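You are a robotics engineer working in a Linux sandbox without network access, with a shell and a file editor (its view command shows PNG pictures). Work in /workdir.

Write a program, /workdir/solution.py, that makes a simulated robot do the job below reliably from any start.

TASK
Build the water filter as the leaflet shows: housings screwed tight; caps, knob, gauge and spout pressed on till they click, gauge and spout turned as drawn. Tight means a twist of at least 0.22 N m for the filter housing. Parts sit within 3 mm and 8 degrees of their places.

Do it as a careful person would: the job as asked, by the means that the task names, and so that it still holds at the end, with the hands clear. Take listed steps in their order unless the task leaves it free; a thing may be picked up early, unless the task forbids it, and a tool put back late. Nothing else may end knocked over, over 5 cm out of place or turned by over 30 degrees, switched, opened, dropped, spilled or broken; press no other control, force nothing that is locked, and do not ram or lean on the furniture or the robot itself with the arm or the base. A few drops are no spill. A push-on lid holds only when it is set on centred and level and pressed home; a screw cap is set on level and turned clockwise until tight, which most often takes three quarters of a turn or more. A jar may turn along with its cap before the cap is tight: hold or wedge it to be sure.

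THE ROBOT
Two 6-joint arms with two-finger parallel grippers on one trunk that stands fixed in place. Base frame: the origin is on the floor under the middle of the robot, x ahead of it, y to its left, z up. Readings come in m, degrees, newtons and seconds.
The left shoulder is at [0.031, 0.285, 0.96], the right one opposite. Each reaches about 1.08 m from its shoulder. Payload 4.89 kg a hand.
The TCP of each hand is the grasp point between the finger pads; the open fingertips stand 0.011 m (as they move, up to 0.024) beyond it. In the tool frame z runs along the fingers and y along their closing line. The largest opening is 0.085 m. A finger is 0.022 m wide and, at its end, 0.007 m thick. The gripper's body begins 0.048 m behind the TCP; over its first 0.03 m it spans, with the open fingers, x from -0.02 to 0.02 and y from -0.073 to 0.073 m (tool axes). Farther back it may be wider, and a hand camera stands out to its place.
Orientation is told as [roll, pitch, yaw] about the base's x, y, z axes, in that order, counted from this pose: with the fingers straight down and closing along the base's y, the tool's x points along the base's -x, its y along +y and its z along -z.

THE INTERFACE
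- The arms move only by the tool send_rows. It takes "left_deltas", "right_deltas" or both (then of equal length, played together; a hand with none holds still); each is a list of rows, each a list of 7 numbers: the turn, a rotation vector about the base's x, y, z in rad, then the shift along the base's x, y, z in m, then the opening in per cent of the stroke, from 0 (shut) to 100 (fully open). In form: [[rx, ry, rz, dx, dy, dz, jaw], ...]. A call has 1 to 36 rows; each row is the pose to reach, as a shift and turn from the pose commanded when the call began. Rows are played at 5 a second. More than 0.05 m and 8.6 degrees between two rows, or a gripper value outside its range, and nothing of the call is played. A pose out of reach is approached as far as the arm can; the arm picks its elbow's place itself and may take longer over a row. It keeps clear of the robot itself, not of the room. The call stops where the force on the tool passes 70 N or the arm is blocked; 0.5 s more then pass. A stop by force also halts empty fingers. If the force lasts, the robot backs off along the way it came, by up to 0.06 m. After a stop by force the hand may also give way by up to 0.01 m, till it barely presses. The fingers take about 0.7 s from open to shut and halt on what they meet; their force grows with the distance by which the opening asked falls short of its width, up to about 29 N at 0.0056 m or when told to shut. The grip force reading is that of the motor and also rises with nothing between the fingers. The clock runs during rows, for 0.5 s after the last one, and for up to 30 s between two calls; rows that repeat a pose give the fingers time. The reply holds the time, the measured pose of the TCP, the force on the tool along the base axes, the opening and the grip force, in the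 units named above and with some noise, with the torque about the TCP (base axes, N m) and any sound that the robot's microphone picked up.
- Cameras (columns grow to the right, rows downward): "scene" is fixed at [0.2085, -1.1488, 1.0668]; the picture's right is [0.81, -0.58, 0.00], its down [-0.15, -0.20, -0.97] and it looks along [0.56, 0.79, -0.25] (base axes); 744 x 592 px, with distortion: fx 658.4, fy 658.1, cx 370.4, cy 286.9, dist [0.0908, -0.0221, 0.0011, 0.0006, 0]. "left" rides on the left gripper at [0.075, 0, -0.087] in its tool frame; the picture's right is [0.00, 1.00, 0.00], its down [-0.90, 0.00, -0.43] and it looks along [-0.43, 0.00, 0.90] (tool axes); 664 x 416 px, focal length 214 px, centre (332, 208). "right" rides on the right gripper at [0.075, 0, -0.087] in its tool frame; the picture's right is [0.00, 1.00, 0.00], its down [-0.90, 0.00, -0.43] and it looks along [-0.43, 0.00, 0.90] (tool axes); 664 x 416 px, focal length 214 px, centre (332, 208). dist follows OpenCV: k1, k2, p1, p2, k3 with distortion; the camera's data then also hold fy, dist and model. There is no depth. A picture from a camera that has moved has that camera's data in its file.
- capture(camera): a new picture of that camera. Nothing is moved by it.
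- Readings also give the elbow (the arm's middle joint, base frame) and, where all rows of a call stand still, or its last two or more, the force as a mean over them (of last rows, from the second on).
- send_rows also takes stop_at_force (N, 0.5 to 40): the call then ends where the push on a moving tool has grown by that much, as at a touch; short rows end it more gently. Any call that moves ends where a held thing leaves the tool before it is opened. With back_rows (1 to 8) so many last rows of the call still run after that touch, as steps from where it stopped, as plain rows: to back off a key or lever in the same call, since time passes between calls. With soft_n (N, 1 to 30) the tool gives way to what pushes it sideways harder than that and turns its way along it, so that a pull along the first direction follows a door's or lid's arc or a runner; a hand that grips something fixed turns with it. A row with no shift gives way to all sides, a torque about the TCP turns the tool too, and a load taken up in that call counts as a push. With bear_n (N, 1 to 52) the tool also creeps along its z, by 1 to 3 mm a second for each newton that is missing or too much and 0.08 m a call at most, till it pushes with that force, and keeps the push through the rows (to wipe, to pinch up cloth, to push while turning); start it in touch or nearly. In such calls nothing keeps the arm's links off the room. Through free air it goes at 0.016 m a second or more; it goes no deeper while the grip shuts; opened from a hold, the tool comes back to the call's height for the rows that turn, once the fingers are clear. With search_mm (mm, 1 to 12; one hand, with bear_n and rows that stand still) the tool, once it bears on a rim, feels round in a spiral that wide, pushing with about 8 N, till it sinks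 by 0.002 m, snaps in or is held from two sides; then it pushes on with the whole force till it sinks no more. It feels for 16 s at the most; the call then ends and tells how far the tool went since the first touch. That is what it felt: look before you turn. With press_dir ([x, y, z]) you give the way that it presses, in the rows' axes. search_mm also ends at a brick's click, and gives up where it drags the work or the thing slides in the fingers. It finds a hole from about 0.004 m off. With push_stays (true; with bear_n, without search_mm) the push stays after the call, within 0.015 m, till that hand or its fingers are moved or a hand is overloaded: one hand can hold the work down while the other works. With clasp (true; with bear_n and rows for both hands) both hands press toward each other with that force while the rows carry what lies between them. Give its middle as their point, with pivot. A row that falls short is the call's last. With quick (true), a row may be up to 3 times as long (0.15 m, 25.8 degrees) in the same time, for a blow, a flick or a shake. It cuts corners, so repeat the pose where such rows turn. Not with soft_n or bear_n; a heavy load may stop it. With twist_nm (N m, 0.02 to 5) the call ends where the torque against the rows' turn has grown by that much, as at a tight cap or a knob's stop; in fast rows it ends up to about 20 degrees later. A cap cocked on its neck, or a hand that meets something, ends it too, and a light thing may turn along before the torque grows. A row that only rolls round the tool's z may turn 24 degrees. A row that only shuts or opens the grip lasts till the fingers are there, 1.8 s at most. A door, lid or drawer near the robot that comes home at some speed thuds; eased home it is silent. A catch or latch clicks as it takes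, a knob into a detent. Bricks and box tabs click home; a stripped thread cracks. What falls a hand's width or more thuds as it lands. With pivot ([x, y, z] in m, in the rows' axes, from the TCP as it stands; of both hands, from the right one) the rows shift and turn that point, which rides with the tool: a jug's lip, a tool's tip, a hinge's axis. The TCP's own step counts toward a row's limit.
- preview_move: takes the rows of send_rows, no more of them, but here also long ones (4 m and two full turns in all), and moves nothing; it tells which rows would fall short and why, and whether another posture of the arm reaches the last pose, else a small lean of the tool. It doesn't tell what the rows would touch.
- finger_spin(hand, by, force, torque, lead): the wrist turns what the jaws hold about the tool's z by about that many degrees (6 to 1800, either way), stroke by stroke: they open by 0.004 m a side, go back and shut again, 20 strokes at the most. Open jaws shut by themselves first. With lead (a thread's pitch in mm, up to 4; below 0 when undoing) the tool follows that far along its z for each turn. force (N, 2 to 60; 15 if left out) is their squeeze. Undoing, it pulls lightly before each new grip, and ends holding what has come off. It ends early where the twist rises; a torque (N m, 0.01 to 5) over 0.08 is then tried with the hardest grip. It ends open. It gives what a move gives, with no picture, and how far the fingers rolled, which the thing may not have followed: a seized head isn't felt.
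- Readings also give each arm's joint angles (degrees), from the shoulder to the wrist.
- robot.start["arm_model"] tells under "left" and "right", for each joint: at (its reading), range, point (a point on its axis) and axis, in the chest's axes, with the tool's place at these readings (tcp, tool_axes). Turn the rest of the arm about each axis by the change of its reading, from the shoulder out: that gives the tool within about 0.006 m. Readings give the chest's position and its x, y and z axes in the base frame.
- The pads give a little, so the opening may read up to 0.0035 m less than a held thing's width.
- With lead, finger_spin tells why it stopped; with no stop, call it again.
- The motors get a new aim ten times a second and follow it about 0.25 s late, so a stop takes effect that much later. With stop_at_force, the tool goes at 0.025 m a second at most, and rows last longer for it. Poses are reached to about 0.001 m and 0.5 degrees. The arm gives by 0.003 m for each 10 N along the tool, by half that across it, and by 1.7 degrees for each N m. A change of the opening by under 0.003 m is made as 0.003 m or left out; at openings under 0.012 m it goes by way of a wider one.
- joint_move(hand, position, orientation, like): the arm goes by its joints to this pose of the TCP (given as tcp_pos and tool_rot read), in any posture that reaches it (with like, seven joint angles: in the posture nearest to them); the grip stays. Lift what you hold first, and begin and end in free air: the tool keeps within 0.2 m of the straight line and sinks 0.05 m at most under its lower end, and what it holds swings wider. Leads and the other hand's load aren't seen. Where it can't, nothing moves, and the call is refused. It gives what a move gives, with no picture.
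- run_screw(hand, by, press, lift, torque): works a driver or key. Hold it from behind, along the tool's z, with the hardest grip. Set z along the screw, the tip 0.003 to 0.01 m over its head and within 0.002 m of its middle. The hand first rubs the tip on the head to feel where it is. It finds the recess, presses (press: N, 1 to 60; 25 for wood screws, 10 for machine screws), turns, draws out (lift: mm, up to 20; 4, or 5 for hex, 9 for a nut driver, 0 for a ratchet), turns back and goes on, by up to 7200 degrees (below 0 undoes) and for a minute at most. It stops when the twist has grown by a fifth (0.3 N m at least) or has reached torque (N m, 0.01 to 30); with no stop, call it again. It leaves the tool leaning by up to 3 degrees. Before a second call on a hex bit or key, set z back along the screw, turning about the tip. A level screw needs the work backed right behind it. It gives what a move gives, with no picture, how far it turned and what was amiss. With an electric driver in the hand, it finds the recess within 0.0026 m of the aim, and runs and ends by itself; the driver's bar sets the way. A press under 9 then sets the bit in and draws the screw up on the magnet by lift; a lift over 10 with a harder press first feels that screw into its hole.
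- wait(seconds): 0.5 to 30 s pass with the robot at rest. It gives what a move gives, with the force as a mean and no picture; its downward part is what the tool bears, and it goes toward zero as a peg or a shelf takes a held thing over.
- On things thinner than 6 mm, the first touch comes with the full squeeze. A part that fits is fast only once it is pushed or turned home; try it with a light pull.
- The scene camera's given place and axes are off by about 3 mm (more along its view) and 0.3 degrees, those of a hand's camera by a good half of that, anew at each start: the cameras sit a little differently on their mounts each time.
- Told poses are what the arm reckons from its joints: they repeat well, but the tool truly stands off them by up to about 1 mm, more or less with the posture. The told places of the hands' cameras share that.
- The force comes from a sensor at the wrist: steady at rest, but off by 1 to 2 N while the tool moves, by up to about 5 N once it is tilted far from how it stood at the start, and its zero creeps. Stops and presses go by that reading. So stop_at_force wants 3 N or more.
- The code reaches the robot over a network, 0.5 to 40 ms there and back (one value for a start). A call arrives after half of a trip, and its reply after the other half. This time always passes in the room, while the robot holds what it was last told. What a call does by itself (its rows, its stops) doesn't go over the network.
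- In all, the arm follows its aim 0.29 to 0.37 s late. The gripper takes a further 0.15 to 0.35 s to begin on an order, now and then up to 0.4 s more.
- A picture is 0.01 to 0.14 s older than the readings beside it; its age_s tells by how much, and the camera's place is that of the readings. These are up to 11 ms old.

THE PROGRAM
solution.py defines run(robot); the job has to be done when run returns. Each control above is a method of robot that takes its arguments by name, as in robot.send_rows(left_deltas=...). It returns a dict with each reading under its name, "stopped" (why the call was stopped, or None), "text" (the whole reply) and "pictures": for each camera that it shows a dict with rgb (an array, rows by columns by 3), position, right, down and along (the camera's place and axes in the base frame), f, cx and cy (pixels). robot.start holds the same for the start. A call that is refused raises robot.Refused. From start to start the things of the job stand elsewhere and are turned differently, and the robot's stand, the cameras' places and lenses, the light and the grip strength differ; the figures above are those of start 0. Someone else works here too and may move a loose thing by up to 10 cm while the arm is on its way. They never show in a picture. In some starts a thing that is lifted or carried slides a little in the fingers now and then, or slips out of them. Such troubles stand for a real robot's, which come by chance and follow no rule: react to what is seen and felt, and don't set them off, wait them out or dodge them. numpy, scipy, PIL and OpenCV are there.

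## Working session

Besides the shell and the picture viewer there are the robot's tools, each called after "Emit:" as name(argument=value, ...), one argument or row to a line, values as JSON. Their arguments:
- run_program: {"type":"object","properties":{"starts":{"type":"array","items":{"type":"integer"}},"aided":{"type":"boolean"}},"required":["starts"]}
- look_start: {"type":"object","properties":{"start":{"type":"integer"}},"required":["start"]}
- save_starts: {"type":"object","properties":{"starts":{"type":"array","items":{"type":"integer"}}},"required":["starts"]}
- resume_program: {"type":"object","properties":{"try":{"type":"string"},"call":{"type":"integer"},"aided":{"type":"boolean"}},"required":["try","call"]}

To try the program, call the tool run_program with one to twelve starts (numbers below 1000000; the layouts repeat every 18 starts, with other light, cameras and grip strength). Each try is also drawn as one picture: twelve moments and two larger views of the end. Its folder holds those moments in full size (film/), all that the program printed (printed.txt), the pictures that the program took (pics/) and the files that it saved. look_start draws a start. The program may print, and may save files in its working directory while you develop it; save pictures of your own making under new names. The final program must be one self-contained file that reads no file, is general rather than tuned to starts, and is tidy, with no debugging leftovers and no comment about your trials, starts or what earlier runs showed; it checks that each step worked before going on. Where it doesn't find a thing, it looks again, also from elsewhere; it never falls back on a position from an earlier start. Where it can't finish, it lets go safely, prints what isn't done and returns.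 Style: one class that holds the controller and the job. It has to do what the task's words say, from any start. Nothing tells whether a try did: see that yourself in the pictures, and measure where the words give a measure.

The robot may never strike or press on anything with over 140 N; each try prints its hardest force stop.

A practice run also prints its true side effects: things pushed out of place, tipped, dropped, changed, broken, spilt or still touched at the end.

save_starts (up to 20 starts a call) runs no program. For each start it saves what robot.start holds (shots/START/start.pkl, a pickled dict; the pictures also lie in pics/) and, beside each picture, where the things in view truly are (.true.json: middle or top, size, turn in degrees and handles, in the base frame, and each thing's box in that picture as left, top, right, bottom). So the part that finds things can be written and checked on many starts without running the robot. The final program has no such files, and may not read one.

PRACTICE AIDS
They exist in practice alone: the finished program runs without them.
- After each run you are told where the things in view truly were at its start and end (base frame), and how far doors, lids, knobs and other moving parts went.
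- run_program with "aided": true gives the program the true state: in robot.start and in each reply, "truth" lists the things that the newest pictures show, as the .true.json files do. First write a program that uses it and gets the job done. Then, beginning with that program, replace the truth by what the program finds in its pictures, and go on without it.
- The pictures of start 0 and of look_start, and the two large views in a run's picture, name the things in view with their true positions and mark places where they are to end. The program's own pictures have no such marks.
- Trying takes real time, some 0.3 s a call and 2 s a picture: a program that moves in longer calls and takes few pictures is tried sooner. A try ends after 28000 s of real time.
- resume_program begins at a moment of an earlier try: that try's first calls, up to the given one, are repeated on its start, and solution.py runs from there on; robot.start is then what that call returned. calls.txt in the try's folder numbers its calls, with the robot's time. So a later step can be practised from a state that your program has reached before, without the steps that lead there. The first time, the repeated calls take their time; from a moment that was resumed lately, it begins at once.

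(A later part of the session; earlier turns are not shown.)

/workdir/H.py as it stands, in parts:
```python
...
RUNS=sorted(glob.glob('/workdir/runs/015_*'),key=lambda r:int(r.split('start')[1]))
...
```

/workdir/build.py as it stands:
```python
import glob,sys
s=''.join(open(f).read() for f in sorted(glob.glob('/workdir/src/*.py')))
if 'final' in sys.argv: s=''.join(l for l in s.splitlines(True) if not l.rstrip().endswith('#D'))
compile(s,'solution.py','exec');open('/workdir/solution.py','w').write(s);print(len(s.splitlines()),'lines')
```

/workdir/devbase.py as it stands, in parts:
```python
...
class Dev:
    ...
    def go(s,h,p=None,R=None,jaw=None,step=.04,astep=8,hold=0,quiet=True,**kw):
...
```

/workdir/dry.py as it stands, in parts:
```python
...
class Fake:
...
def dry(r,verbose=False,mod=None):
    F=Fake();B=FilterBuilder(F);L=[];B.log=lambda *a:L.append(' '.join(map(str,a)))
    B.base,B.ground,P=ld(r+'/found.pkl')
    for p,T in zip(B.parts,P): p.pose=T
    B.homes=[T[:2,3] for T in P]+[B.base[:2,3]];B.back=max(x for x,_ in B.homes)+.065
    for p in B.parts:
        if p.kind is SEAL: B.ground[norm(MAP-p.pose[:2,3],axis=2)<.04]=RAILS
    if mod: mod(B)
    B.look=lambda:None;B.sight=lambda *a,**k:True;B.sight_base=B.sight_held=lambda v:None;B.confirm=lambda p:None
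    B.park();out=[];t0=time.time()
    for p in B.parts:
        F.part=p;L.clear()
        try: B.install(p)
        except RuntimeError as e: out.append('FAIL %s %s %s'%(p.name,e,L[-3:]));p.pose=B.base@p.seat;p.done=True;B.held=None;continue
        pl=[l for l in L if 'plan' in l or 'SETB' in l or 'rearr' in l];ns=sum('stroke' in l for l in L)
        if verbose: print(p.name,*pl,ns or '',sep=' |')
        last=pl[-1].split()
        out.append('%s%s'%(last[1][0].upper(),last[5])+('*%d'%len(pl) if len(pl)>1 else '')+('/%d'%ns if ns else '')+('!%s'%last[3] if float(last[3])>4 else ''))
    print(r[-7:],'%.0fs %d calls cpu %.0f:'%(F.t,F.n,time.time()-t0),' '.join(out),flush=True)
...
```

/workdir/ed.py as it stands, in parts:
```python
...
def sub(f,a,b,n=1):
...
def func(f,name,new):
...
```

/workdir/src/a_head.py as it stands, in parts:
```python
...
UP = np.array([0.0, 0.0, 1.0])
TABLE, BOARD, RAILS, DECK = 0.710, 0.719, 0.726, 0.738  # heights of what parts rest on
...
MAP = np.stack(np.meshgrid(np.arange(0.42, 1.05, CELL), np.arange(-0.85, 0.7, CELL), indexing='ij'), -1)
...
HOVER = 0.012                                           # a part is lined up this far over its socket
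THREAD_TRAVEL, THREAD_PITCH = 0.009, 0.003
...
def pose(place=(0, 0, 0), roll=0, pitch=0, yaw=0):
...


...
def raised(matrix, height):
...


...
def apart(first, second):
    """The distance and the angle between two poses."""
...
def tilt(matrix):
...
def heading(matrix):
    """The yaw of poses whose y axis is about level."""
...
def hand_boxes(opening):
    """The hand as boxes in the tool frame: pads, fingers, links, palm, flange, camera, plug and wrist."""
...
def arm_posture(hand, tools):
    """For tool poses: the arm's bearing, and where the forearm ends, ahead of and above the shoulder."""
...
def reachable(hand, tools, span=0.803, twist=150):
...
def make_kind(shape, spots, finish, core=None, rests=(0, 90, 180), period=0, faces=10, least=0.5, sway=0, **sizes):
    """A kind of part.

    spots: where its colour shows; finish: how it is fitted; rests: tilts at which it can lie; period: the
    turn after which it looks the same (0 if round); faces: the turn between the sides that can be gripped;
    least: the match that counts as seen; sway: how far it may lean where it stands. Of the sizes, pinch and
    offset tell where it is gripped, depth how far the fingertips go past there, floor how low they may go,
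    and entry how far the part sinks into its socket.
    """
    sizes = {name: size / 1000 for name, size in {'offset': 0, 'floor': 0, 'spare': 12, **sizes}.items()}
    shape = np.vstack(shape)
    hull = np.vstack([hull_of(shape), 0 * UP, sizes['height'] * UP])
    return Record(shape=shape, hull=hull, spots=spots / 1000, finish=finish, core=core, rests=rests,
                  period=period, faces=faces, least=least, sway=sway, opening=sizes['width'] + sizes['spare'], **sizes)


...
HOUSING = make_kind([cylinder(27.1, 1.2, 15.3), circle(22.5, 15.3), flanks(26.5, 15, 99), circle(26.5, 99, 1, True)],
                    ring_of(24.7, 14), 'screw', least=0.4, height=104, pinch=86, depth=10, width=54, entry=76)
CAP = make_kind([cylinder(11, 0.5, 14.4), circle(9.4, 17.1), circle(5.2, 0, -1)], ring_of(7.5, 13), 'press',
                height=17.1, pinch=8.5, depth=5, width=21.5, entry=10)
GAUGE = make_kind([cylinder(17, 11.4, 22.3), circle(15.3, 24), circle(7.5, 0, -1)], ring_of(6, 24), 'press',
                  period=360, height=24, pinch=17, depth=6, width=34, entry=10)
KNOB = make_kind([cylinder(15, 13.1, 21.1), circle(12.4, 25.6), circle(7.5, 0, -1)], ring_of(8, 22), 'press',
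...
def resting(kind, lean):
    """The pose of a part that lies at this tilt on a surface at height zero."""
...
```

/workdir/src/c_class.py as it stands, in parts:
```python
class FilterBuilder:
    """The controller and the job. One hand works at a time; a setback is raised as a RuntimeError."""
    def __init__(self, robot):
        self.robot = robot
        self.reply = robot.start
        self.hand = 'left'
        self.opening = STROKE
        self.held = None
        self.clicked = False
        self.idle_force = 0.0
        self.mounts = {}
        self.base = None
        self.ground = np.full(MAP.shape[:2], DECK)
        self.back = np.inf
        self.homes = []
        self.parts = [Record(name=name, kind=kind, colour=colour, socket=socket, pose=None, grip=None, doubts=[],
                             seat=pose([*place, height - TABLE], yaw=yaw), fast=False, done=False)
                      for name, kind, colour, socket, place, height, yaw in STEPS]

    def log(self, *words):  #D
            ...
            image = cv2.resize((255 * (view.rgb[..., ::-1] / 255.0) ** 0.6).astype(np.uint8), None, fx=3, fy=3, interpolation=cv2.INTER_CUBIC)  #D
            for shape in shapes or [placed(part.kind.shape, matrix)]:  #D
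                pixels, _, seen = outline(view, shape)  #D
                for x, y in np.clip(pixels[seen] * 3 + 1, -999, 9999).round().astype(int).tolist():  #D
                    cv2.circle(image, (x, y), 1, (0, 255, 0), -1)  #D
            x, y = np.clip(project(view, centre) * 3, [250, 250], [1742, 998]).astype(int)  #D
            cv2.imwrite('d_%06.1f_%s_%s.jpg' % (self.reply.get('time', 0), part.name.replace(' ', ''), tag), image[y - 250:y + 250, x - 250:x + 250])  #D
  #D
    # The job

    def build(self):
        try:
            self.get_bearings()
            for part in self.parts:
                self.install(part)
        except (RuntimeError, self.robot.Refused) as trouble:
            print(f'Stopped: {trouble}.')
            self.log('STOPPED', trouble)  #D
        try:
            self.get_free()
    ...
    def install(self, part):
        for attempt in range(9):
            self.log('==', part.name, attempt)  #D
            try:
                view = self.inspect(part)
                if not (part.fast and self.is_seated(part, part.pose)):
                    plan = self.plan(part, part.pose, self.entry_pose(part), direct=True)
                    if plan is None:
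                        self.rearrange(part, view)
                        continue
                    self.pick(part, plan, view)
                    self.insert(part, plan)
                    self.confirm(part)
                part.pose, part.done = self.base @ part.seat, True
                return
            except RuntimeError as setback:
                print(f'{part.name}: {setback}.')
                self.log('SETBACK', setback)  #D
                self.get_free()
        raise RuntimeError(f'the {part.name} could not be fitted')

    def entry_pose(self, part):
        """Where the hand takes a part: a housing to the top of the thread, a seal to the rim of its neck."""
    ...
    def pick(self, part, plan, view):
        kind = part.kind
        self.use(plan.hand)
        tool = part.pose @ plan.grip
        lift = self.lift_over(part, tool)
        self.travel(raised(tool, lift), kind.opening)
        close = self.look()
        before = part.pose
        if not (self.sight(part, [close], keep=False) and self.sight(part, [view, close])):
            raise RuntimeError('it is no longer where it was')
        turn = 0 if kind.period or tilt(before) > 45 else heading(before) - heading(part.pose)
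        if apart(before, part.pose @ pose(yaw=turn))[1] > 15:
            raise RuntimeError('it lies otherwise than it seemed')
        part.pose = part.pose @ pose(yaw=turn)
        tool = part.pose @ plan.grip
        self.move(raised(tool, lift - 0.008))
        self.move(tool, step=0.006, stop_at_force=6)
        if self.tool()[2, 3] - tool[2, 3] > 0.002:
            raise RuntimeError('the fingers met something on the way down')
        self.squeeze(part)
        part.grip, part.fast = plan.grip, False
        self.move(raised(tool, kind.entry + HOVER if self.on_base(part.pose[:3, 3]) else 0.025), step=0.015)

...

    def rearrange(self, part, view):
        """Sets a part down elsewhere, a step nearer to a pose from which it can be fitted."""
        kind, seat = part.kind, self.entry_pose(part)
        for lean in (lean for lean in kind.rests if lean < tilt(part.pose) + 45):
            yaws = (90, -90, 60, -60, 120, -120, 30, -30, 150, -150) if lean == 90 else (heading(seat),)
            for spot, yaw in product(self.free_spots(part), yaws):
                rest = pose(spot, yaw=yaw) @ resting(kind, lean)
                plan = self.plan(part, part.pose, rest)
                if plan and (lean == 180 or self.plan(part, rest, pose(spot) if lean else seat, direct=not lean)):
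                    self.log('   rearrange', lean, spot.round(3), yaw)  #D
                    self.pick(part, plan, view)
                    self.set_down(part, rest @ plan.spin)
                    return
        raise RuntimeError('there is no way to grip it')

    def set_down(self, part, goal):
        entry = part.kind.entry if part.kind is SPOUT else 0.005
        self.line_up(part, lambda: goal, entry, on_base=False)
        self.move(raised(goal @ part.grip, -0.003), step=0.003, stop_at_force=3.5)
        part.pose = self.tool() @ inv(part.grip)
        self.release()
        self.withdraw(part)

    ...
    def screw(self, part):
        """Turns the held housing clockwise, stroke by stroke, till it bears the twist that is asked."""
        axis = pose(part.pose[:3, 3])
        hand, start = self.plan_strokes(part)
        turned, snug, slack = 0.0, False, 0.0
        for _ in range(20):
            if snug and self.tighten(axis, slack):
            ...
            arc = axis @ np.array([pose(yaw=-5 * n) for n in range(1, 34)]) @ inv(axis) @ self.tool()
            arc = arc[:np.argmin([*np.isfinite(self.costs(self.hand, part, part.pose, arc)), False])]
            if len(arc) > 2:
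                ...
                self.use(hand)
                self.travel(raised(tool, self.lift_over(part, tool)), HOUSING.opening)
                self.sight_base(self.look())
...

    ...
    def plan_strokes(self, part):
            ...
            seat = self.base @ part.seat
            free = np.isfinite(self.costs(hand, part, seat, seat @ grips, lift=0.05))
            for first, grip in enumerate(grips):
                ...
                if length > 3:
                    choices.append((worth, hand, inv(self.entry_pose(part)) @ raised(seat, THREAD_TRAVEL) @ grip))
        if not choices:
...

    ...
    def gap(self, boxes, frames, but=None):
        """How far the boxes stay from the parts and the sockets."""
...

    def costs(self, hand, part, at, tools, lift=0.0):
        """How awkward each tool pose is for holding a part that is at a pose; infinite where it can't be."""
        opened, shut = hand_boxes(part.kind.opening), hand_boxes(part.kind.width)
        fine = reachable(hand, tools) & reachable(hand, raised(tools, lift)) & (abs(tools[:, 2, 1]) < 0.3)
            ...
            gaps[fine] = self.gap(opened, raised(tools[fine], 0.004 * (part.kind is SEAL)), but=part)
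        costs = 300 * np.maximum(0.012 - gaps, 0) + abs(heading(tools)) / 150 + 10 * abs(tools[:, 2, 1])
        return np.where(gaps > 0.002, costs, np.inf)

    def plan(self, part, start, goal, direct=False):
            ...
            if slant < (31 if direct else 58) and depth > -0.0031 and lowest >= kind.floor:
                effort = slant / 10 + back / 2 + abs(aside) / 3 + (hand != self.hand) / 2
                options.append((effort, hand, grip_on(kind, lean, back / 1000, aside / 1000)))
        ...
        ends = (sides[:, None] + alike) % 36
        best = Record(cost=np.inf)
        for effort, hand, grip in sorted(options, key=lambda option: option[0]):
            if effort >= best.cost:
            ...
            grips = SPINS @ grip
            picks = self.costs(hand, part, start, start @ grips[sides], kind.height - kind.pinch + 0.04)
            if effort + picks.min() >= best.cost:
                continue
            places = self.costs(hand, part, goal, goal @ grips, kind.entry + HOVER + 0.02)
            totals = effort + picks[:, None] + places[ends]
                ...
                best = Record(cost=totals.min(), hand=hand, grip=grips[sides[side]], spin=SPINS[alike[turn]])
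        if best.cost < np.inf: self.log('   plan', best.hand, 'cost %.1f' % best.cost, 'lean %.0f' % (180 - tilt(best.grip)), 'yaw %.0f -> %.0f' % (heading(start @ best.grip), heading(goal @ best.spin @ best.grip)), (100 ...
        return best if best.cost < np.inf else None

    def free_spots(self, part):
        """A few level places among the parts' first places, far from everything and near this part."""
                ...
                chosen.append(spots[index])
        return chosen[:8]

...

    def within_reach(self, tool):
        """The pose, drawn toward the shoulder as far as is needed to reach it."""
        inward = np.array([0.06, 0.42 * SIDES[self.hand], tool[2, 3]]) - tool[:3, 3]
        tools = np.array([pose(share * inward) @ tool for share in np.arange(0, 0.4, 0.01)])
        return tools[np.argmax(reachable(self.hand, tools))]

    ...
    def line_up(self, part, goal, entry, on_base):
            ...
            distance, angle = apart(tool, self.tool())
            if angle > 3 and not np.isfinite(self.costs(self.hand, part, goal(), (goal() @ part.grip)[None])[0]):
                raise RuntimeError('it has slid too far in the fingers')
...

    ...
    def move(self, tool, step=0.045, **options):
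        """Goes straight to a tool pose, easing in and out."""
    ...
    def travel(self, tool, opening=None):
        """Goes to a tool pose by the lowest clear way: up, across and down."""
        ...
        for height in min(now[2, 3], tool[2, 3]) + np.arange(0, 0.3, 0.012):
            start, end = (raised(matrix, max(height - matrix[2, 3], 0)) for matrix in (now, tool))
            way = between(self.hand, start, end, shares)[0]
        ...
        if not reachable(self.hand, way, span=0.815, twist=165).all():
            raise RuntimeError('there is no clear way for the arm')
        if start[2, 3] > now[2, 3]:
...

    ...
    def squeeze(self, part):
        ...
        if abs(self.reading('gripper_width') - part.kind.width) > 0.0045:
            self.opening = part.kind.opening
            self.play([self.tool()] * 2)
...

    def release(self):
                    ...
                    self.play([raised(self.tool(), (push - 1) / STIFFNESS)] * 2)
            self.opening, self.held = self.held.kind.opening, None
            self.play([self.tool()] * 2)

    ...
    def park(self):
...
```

```bash
cd /workdir; python3 - <<'E'
from ed import *
sub('a',"{'offset': 0, 'floor': 0, 'spare': 12, **sizes}","{'offset': 0, 'floor': 0, 'spare': 12, 'slack': 7, **sizes}")
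sub('a',"least=least, sway=sway, opening=sizes['width'] + sizes['spare'], **sizes)","least=least, sway=sway, **sizes,\n                  to_grip=sizes['width'] + sizes['spare'], to_free=sizes['width'] + sizes['slack'])")
sub('a',"    and entry how far the part sinks into its socket.\n","    entry how far the part sinks into its socket, and spare and slack how much wider than the part the\n    fingers open to grip it and to let it go.\n")
sub('a',"least=0.4, height=104, pinch=86, depth=10, width=54, entry=76)","least=0.4,\n                    height=104, pinch=86, depth=10, width=54, slack=12, entry=76)")
sub('a',"period=360, height=24, pinch=17, depth=6, width=34, entry=10)","period=360, height=24, pinch=19, depth=5, width=34, slack=6, entry=10)")
sub('c',"self.travel(raised(tool, lift), kind.opening)","self.travel(raised(tool, lift), kind.to_grip)")
sub('c',"HOUSING.opening","HOUSING.to_grip")
sub('c',"self.opening = part.kind.opening","self.opening = part.kind.to_grip")
sub('c',"self.held.kind.opening, None","self.held.kind.to_free, None")
sub('c',"def costs(self, hand, part, at, tools, lift=0.0):","def costs(self, hand, part, tools, opening, lift=0.0):")
sub('c',"for holding a part that is at a pose; infinite","for gripping or freeing a part; infinite")
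sub('c',"hand_boxes(part.kind.opening), hand_boxes(part.kind.width)","hand_boxes(opening), hand_boxes(part.kind.width)")
sub('c',"self.costs(self.hand, part, part.pose, arc)","self.costs(self.hand, part, arc, HOUSING.to_free)")
sub('c',"self.costs(hand, part, seat, seat @ grips, lift=0.05)","self.costs(hand, part, seat @ grips, HOUSING.to_grip, lift=0.05)")
sub('c',"self.costs(hand, part, start, start @ grips[sides], kind.height","self.costs(hand, part, start @ grips[sides], kind.to_grip, kind.height")
sub('c',"self.costs(hand, part, goal, goal @ grips, kind.entry","self.costs(hand, part, goal @ grips, kind.to_free, kind.entry")
sub('c',"self.costs(self.hand, part, goal(), (goal() @ part.grip)[None])[0]","self.costs(self.hand, part, (goal() @ part.grip)[None], part.kind.to_free)[0]")
sub('c',"(1000 * best.grip[:3, 3]).round(1))  #D","(1000 * best.grip[:3, 3]).round(1), 'gaps %.0f %.0f' % (1000 * self.gap(hand_boxes(kind.to_grip), (start @ best.grip)[None], part)[0], 1000 * self.gap(hand_boxes(kind.to_free), (goal @ best.spin @ best.grip)[None], part)[0]))  #D")
sub('c',"choices.append((worth, hand, inv(self.entry_pose(part)) @ raised(seat, THREAD_TRAVEL) @ grip))","choices.append((worth, hand, grip))")
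sub('c',"self.move(raised(goal @ part.grip, -0.003), step=0.003","self.move(raised(goal @ part.grip, -0.01), step=0.003")
s=open('dry.py').read()
s=s.replace("('!%s'%last[3] if float(last[3])>4 else '')","('!%s(%s,%s)'%(last[3],last[-2],last[-1]) if float(last[3])>3.5 else '')")
open('dry.py','w').write(s)
E
export OMP_NUM_THREADS=1; timeout 550 python3 dry.py 0 2 > /tmp/o0 2>&1 & timeout 550 python3 dry.py 1 2 > /tmp/o1 2>&1; wait; cat /tmp/o0 /tmp/o1 | cut -c1-700
```

```text
_start1 832s 375 calls cpu 13: R0 R0 R0 L0 L0 L0 L0 L0 L0 L0/7 L0/7 R0/7 R5 R5 R5 R20!4.6(15,5) R5 R20!5.3(11,4) R0 R0
_start3 849s 388 calls cpu 13: R0 R0 R0 L0 L0 L0 L0 L0 L0 L0/7 L0/7 L5/7 R5 R5 R5 R20!4.6(16,5) R5 R20!5.2(11,4) R0 R0
_start5 833s 377 calls cpu 14: R0 R0 R0 L0 L0 L0 L0 L0 L0 L0/7 L0/7 L0/7 R5 R5 R5 R20!4.5(15,5) R5 R20!5.3(11,4) R0 R0
_start7 845s 379 calls cpu 15: L0 R0 R0 L0 L0 L0 L0 L0 L0 L0/7 L0/7 L0/7 R5 R5 R5 R20!4.6(15,5) R5 R20!5.5(10,4) R0 R0
start15 853s 379 calls cpu 13: R0 R0 R0 L0 L0 L10 L0 L0 R0 L0/7 L0/7 R0/7 R5 R5 R5 R20!4.6(15,5) R5 R20!5.3(11,4) R0 R0
start17 840s 387 calls cpu 14: R0 R0 R0 L0 L0 L0 L0 L0 L0 L0/7 L0/7 L0/7 R5 R5 R5 R20!4.6(16,5) R5 R20!5.4(10,4) R5 R0
_start2 880s 401 calls cpu 13: R10!4.3(45,1) R0 R0 L10 L15 L25 L10 L15!4.0(33,7) R0 L10/9 L20/9 L30/8 R5 R5 R5 R20!4.6(16,5) R5 R20!5.3(11,4) R0 R0
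housing 3: there is no clear way for the arm.
housing 3: there is no clear way for the arm.
housing 3: there is no clear way for the arm.
housing 3: there is no clear way for the arm.
housing 3: there is no clear way for the arm.
housing 3: there is no clear way for the arm.
housing 3: there is no clear way for the arm.
housing 3: there is no clear way for the arm.
housing 3: there is no clear way for the arm.
_start4 1020s 478 calls cpu 18: R0 R0 R0 L0 L0 L0 L0 L0 L0 L0/7 L0/7 FAIL housing 3 the housing 3 could not be fitted ['   plan right cost 0.8 lean 0 yaw -10 -> 30 [ 0.   0.  96.6] gaps 19 13', '   width 0.054 [0, 0, 0]', 'SETBACK there is no clear way for the arm'] R5 R5 R5 R20!4.6(17,5) R5 R20!5.3(11,4) R0 R0
_start6 856s 384 calls cpu 14: R0 R0 R0 L0 L0 L5 L0 L0 R0 L0/7 L5/7 L10/8 R5 R5 R5 R20!4.6(15,5) R5 R20!5.3(11,4) R0 R0
_start8 834s 376 calls cpu 13: R0 R0 R0 L0 L0 L0 L0 L0 L0 L0/7 L0/7 L0/7 R5 R5 R5 R20!4.6(15,5) R5 R20!5.4(10,4) R0 R0
start16 883s 402 calls cpu 14: R0 R0 R0 L0 L5 L15 L0 L5 R0 L0/7 L10/8 L20/8 R5 R5 R5 R20!4.5(15,5) R5 R20!5.2(11,4) R0 R0
start18 851s 381 calls cpu 13: R0 R0 R0 L0 L0 L5 L0 L0 R0 L0/7 L0/7 L10/8 R5 R5 R5 R20!4.6(13,5) R5 R20!5.3(11,4) R0 R0
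```

```bash
cd /workdir; python3 - <<'E'
from ed import *
sub('c',"kind.to_grip, kind.height - kind.pinch + 0.04)","kind.to_grip, lift)")
sub('c',"kind.to_free, kind.entry + HOVER + 0.02)","kind.to_free, over)")
sub('c',"        best = Record(cost=np.inf)\n","        over = kind.entry + HOVER + 0.02\n        lift = max(kind.height - kind.pinch + 0.04, goal[2, 3] + over - start[2, 3])\n        best = Record(cost=np.inf)\n")
sub('c',"start, end = (raised(matrix, max(height - matrix[2, 3], 0)) for matrix in (now, tool))","start, end = (self.within_reach(raised(matrix, height - matrix[2, 3]), 0.812) if height > matrix[2, 3]\n                          else matrix for matrix in (now, tool))")
sub('c',"def within_reach(self, tool):","def within_reach(self, tool, span=0.8):")
sub('c',"reachable(self.hand, tools))]","reachable(self.hand, tools, span, 180))]")
sub('c',"np.arange(0, 0.4, 0.01)","np.arange(0, 0.4, 0.005)")
sub('c',"abs(heading(tools)) / 150 + 10","abs(heading(tools) - self.liked_yaw) / 150\n        costs += 10")
sub('c',"        self.homes = []\n","        self.homes = []\n        self.liked_yaw = 0\n")
sub('c',"        for attempt in range(9):\n            self.log('==', part.name, attempt)  #D\n","        for self.liked_yaw in (0, 0, 0, 50, -50, 0, 90, -90, 0):\n            self.log('==', part.name)  #D\n")
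E
cat > dry2.py <<'E'
from dry import *
def flip(k,pre=True):
    def m(B):
        p=B.parts[k];p.pose=p.pose@pose(CAP.height*UP,pitch=180)
        for q in B.parts[:k]: q.pose=B.base@q.seat;q.done=q.fast=True
        B.parts[k+1:]=B.parts[k+1:]
    return m
import dry as D
def one(r,k):
    F=Fake();B=FilterBuilder(F);B.log=lambda *a:print('  ',*a) if any(w in str(a[0]) for w in('rearr','SETB','==')) else L.append(a);L=[]
    B.base,B.ground,P=ld(r+'/found.pkl')
    for p,T in zip(B.parts,P): p.pose=T
    B.homes=[T[:2,3] for T in P]+[B.base[:2,3]];B.back=max(x for x,_ in B.homes)+.065
    for p in B.parts[:3]: B.ground[norm(MAP-p.pose[:2,3],axis=2)<.04]=RAILS
    flip(k)(B);B.look=lambda:None;B.sight=lambda *a,**k:True;B.sight_base=B.sight_held=lambda v:None;B.confirm=lambda p:None
    pk=B.pick
    def pick(part,plan,view): print('     ',*[a for a in L if 'plan' in a[0]][-2:]);pk(part,plan,view)
    B.pick=pick
    sd=B.set_down
    def set_down(part,goal): sd(part,goal);part.pose=goal
    B.set_down=set_down
    F.part=B.parts[k];t=time.time();B.park();B.install(F.part);print(r,F.t,time.time()-t)
one(RUNS[8],13);one(RUNS[9],14)
E
export OMP_NUM_THREADS=1; timeout 550 python3 dry.py 3 12 > /tmp/o0 2>&1 & timeout 550 python3 dry2.py > /tmp/o1 2>&1; wait; cat /tmp/o0 /tmp/o1 | cut -c1-400
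```

```text
_start4 833s 377 calls cpu 14: R0 R0 R0 L0 L0 L0 L0 L0 L0 L0/7 L0/7 L5/7 R5 R5 R5 R20!4.6(17,5) R5 R20!5.3(11,4) R0 R0
   == black cap
      rearrange 90 [0.64 0.12 0.72] 90
      ('   plan', 'right', 'cost 8.4', 'lean 135', 'yaw 40 -> 90', array([-13.8,  11.6,  -9.5]), 'gaps 12 26') ('   plan', 'left', 'cost 8.6', 'lean 35', 'yaw 90 -> -0', array([-13.4,   0. ,  27.7]), 'gaps 1000 1000')
   == black cap
      rearrange 0 [0.64 0.12 0.72] -89.00207772535663
      ('   plan', 'left', 'cost 8.1', 'lean 35', 'yaw 90 -> 1', array([-10.3,   8.6,  27.7]), 'gaps 1000 1000') ('   plan', 'left', 'cost 1.6', 'lean 5', 'yaw 1 -> -39', array([-0. , -1.7, 27.8]), 'gaps 1000 9')
   == black cap
      ('   plan', 'left', 'cost 1.6', 'lean 5', 'yaw 1 -> -39', array([-0. , -1.7, 27.8]), 'gaps 1000 9') ('   plan', 'left', 'cost 1.6', 'lean 5', 'yaw 1 -> -39', array([-1.3,  1.1, 27.8]), 'gaps 1000 9')
/workdir/runs/015_start15 85.5000000000005 6.129093170166016
   == blue cap
      rearrange 90 [ 0.85 -0.61  0.71] 90
      ('   plan', 'right', 'cost 8.2', 'lean 145', 'yaw 20 -> -90', array([ 12.6,  -4.6, -10.7]), 'gaps 16 38') ('   plan', 'right', 'cost 11.1', 'lean 45', 'yaw 90 -> 30', array([-18. ,   0. ,  26.5]), 'gaps 3 19')
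   == blue cap
blue cap: there is no clear way for the arm.
   SETBACK there is no clear way for the arm
   == blue cap
blue cap: there is no clear way for the arm.
   SETBACK there is no clear way for the arm
   == blue cap
blue cap: there is no clear way for the arm.
   SETBACK there is no clear way for the arm
   == blue cap
blue cap: there is no clear way for the arm.
   SETBACK there is no clear way for the arm
   == blue cap
blue cap: there is no clear way for the arm.
   SETBACK there is no clear way for the arm
   == blue cap
blue cap: there is no clear way for the arm.
   SETBACK there is no clear way for the arm
   == blue cap
blue cap: there is no clear way for the arm.
   SETBACK there is no clear way for the arm
   == blue cap
blue cap: there is no clear way for the arm.
   SETBACK there is no clear way for the arm
Traceback (most recent call last):
  File "/workdir/dry2.py", line 23, in <module>
    one(RUNS[8],13);one(RUNS[9],14)
                    ~~~^^^^^^^^^^^^
  File "/workdir/dry2.py", line 22, in one
    F.part=B.parts[k];t=time.time();B.park();B.install(F.part);print(r,F.t,time.time()-t)
                                             ~~~~~~~~~^^^^^^^^
  File "/workdir/src/c_class.py", line 82, in install
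    raise RuntimeError(f'the {part.name} could not be fitted')
RuntimeError: the blue cap could not be fitted
```

```bash
cd /workdir; python3 - <<'E'
from ed import *
sub('c',"effort = slant / 10 + back / 2 + abs(aside) / 3 + (hand != self.hand) / 2","effort = slant / 10 + back / 2 + 1000 * max(min(kind.depth, 0.001) - depth, 0) + abs(aside) / 3\n                effort += (hand != self.hand) / 2")
func('c','rearrange','''
    def rearrange(self, part, view):
        """Sets a part down elsewhere, a step nearer to a pose from which it can be fitted."""
        kind, seat, spots = part.kind, self.entry_pose(part), self.free_spots(part)
        choices = []
        for lean in (lean for lean in kind.rests if lean < tilt(part.pose) + 45 and not choices):
            yaws = (90, -90, 50, -50, 130, -130) if lean == 90 else (heading(seat),)
            for spot, yaw in product(spots, yaws):
                rest = pose(spot, yaw=yaw) @ resting(kind, lean)
                plan = self.plan(part, part.pose, rest)
                then = plan and (plan if lean == 180 else self.plan(part, rest, pose(spot) if lean else seat, not lean))
                if then:
                    choices.append((plan.cost + then.cost + 3 * apart(rest, part.pose)[0], plan, rest))
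        if not choices:
            raise RuntimeError('there is no way to grip it')
        _, plan, rest = min(choices, key=lambda choice: choice[0])
        self.log('   rearrange', round(tilt(rest)), rest[:3, 3].round(3), round(heading(rest)), len(choices))  #D
        self.tell(part, part.pose, rest, plan)  #D
        self.pick(part, plan, view)
        self.set_down(part, rest @ plan.spin)
''')
s=open('src/c_class.py').read()
import re
line=[l for l in s.split('\n') if 'if best.cost < np.inf: self.log' in l][0]
sub('c',line+'\n','')
sub('c',"    # The job\n","    def tell(self, part, start, goal, best):  #D\n        kind = part.kind  #D\n"+line.replace("if best.cost < np.inf: ","")+"\n  #D\n    # The job\n")
sub('c',"                    self.pick(part, plan, view)\n                    self.insert","                    self.tell(part, part.pose, self.entry_pose(part), plan)  #D\n                    self.pick(part, plan, view)\n                    self.insert")
sub('c',"return chosen[:8]","return chosen[:6]")
sub('c',"            raise RuntimeError('there is no clear way for the arm')","            self.log('SETB way', start.round(2), end.round(2), np.round(arm_posture(self.hand, way[::4]), 2))  #D\n            raise RuntimeError('there is no clear way for the arm')")
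s=open('dry2.py').read()
s=s.replace("if 'plan' in a[0]][-2:]","if 'plan' in a[0]][-1:]").replace("'SETB'","'SETB way'")
open('dry2.py','w').write(s)
E
export OMP_NUM_THREADS=1; timeout 550 python3 dry2.py 2>&1 | cut -c1-300 | head -40
```

```text
   == black cap
      rearrange 90 [ 0.61 -0.14  0.72] -90 16
      ('   plan', 'right', 'cost 8.7', 'lean 145', 'yaw -70 -> 90', array([  4.6,  12.6, -10.7]), 'gaps 13 11')
   == black cap
      rearrange 0 [ 0.61 -0.14  0.71] -89 6
      ('   plan', 'right', 'cost 8.3', 'lean 35', 'yaw -90 -> 1', array([ 4.6, 12.6, 27.7]), 'gaps 11 1000')
   == black cap
      ('   plan', 'right', 'cost 1.6', 'lean 5', 'yaw 1 -> -39', array([ 0.6,  1.6, 27.8]), 'gaps 61 9')
/workdir/runs/015_start15 83.00000000000045 22.860936641693115
   == blue cap
      rearrange 90 [ 0.79 -0.53  0.73] -90 15
      ('   plan', 'right', 'cost 10.9', 'lean 135', 'yaw 30 -> 90', array([15.6, -9. , -9.5]), 'gaps 13 10')
   == blue cap
      rearrange 0 [ 0.79 -0.53  0.72] -87 6
      ('   plan', 'right', 'cost 8.3', 'lean 35', 'yaw -90 -> 3', array([11.6, -6.7, 27.7]), 'gaps 11 29')
   == blue cap
      ('   plan', 'right', 'cost 1.6', 'lean 5', 'yaw 3 -> -37', array([ 1.5, -0.8, 27.8]), 'gaps 34 9')
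/workdir/runs/015_start16 82.60000000000046 18.58965039253235
```

```bash
cd /workdir; python3 build.py
```

```text
1265 lines
```

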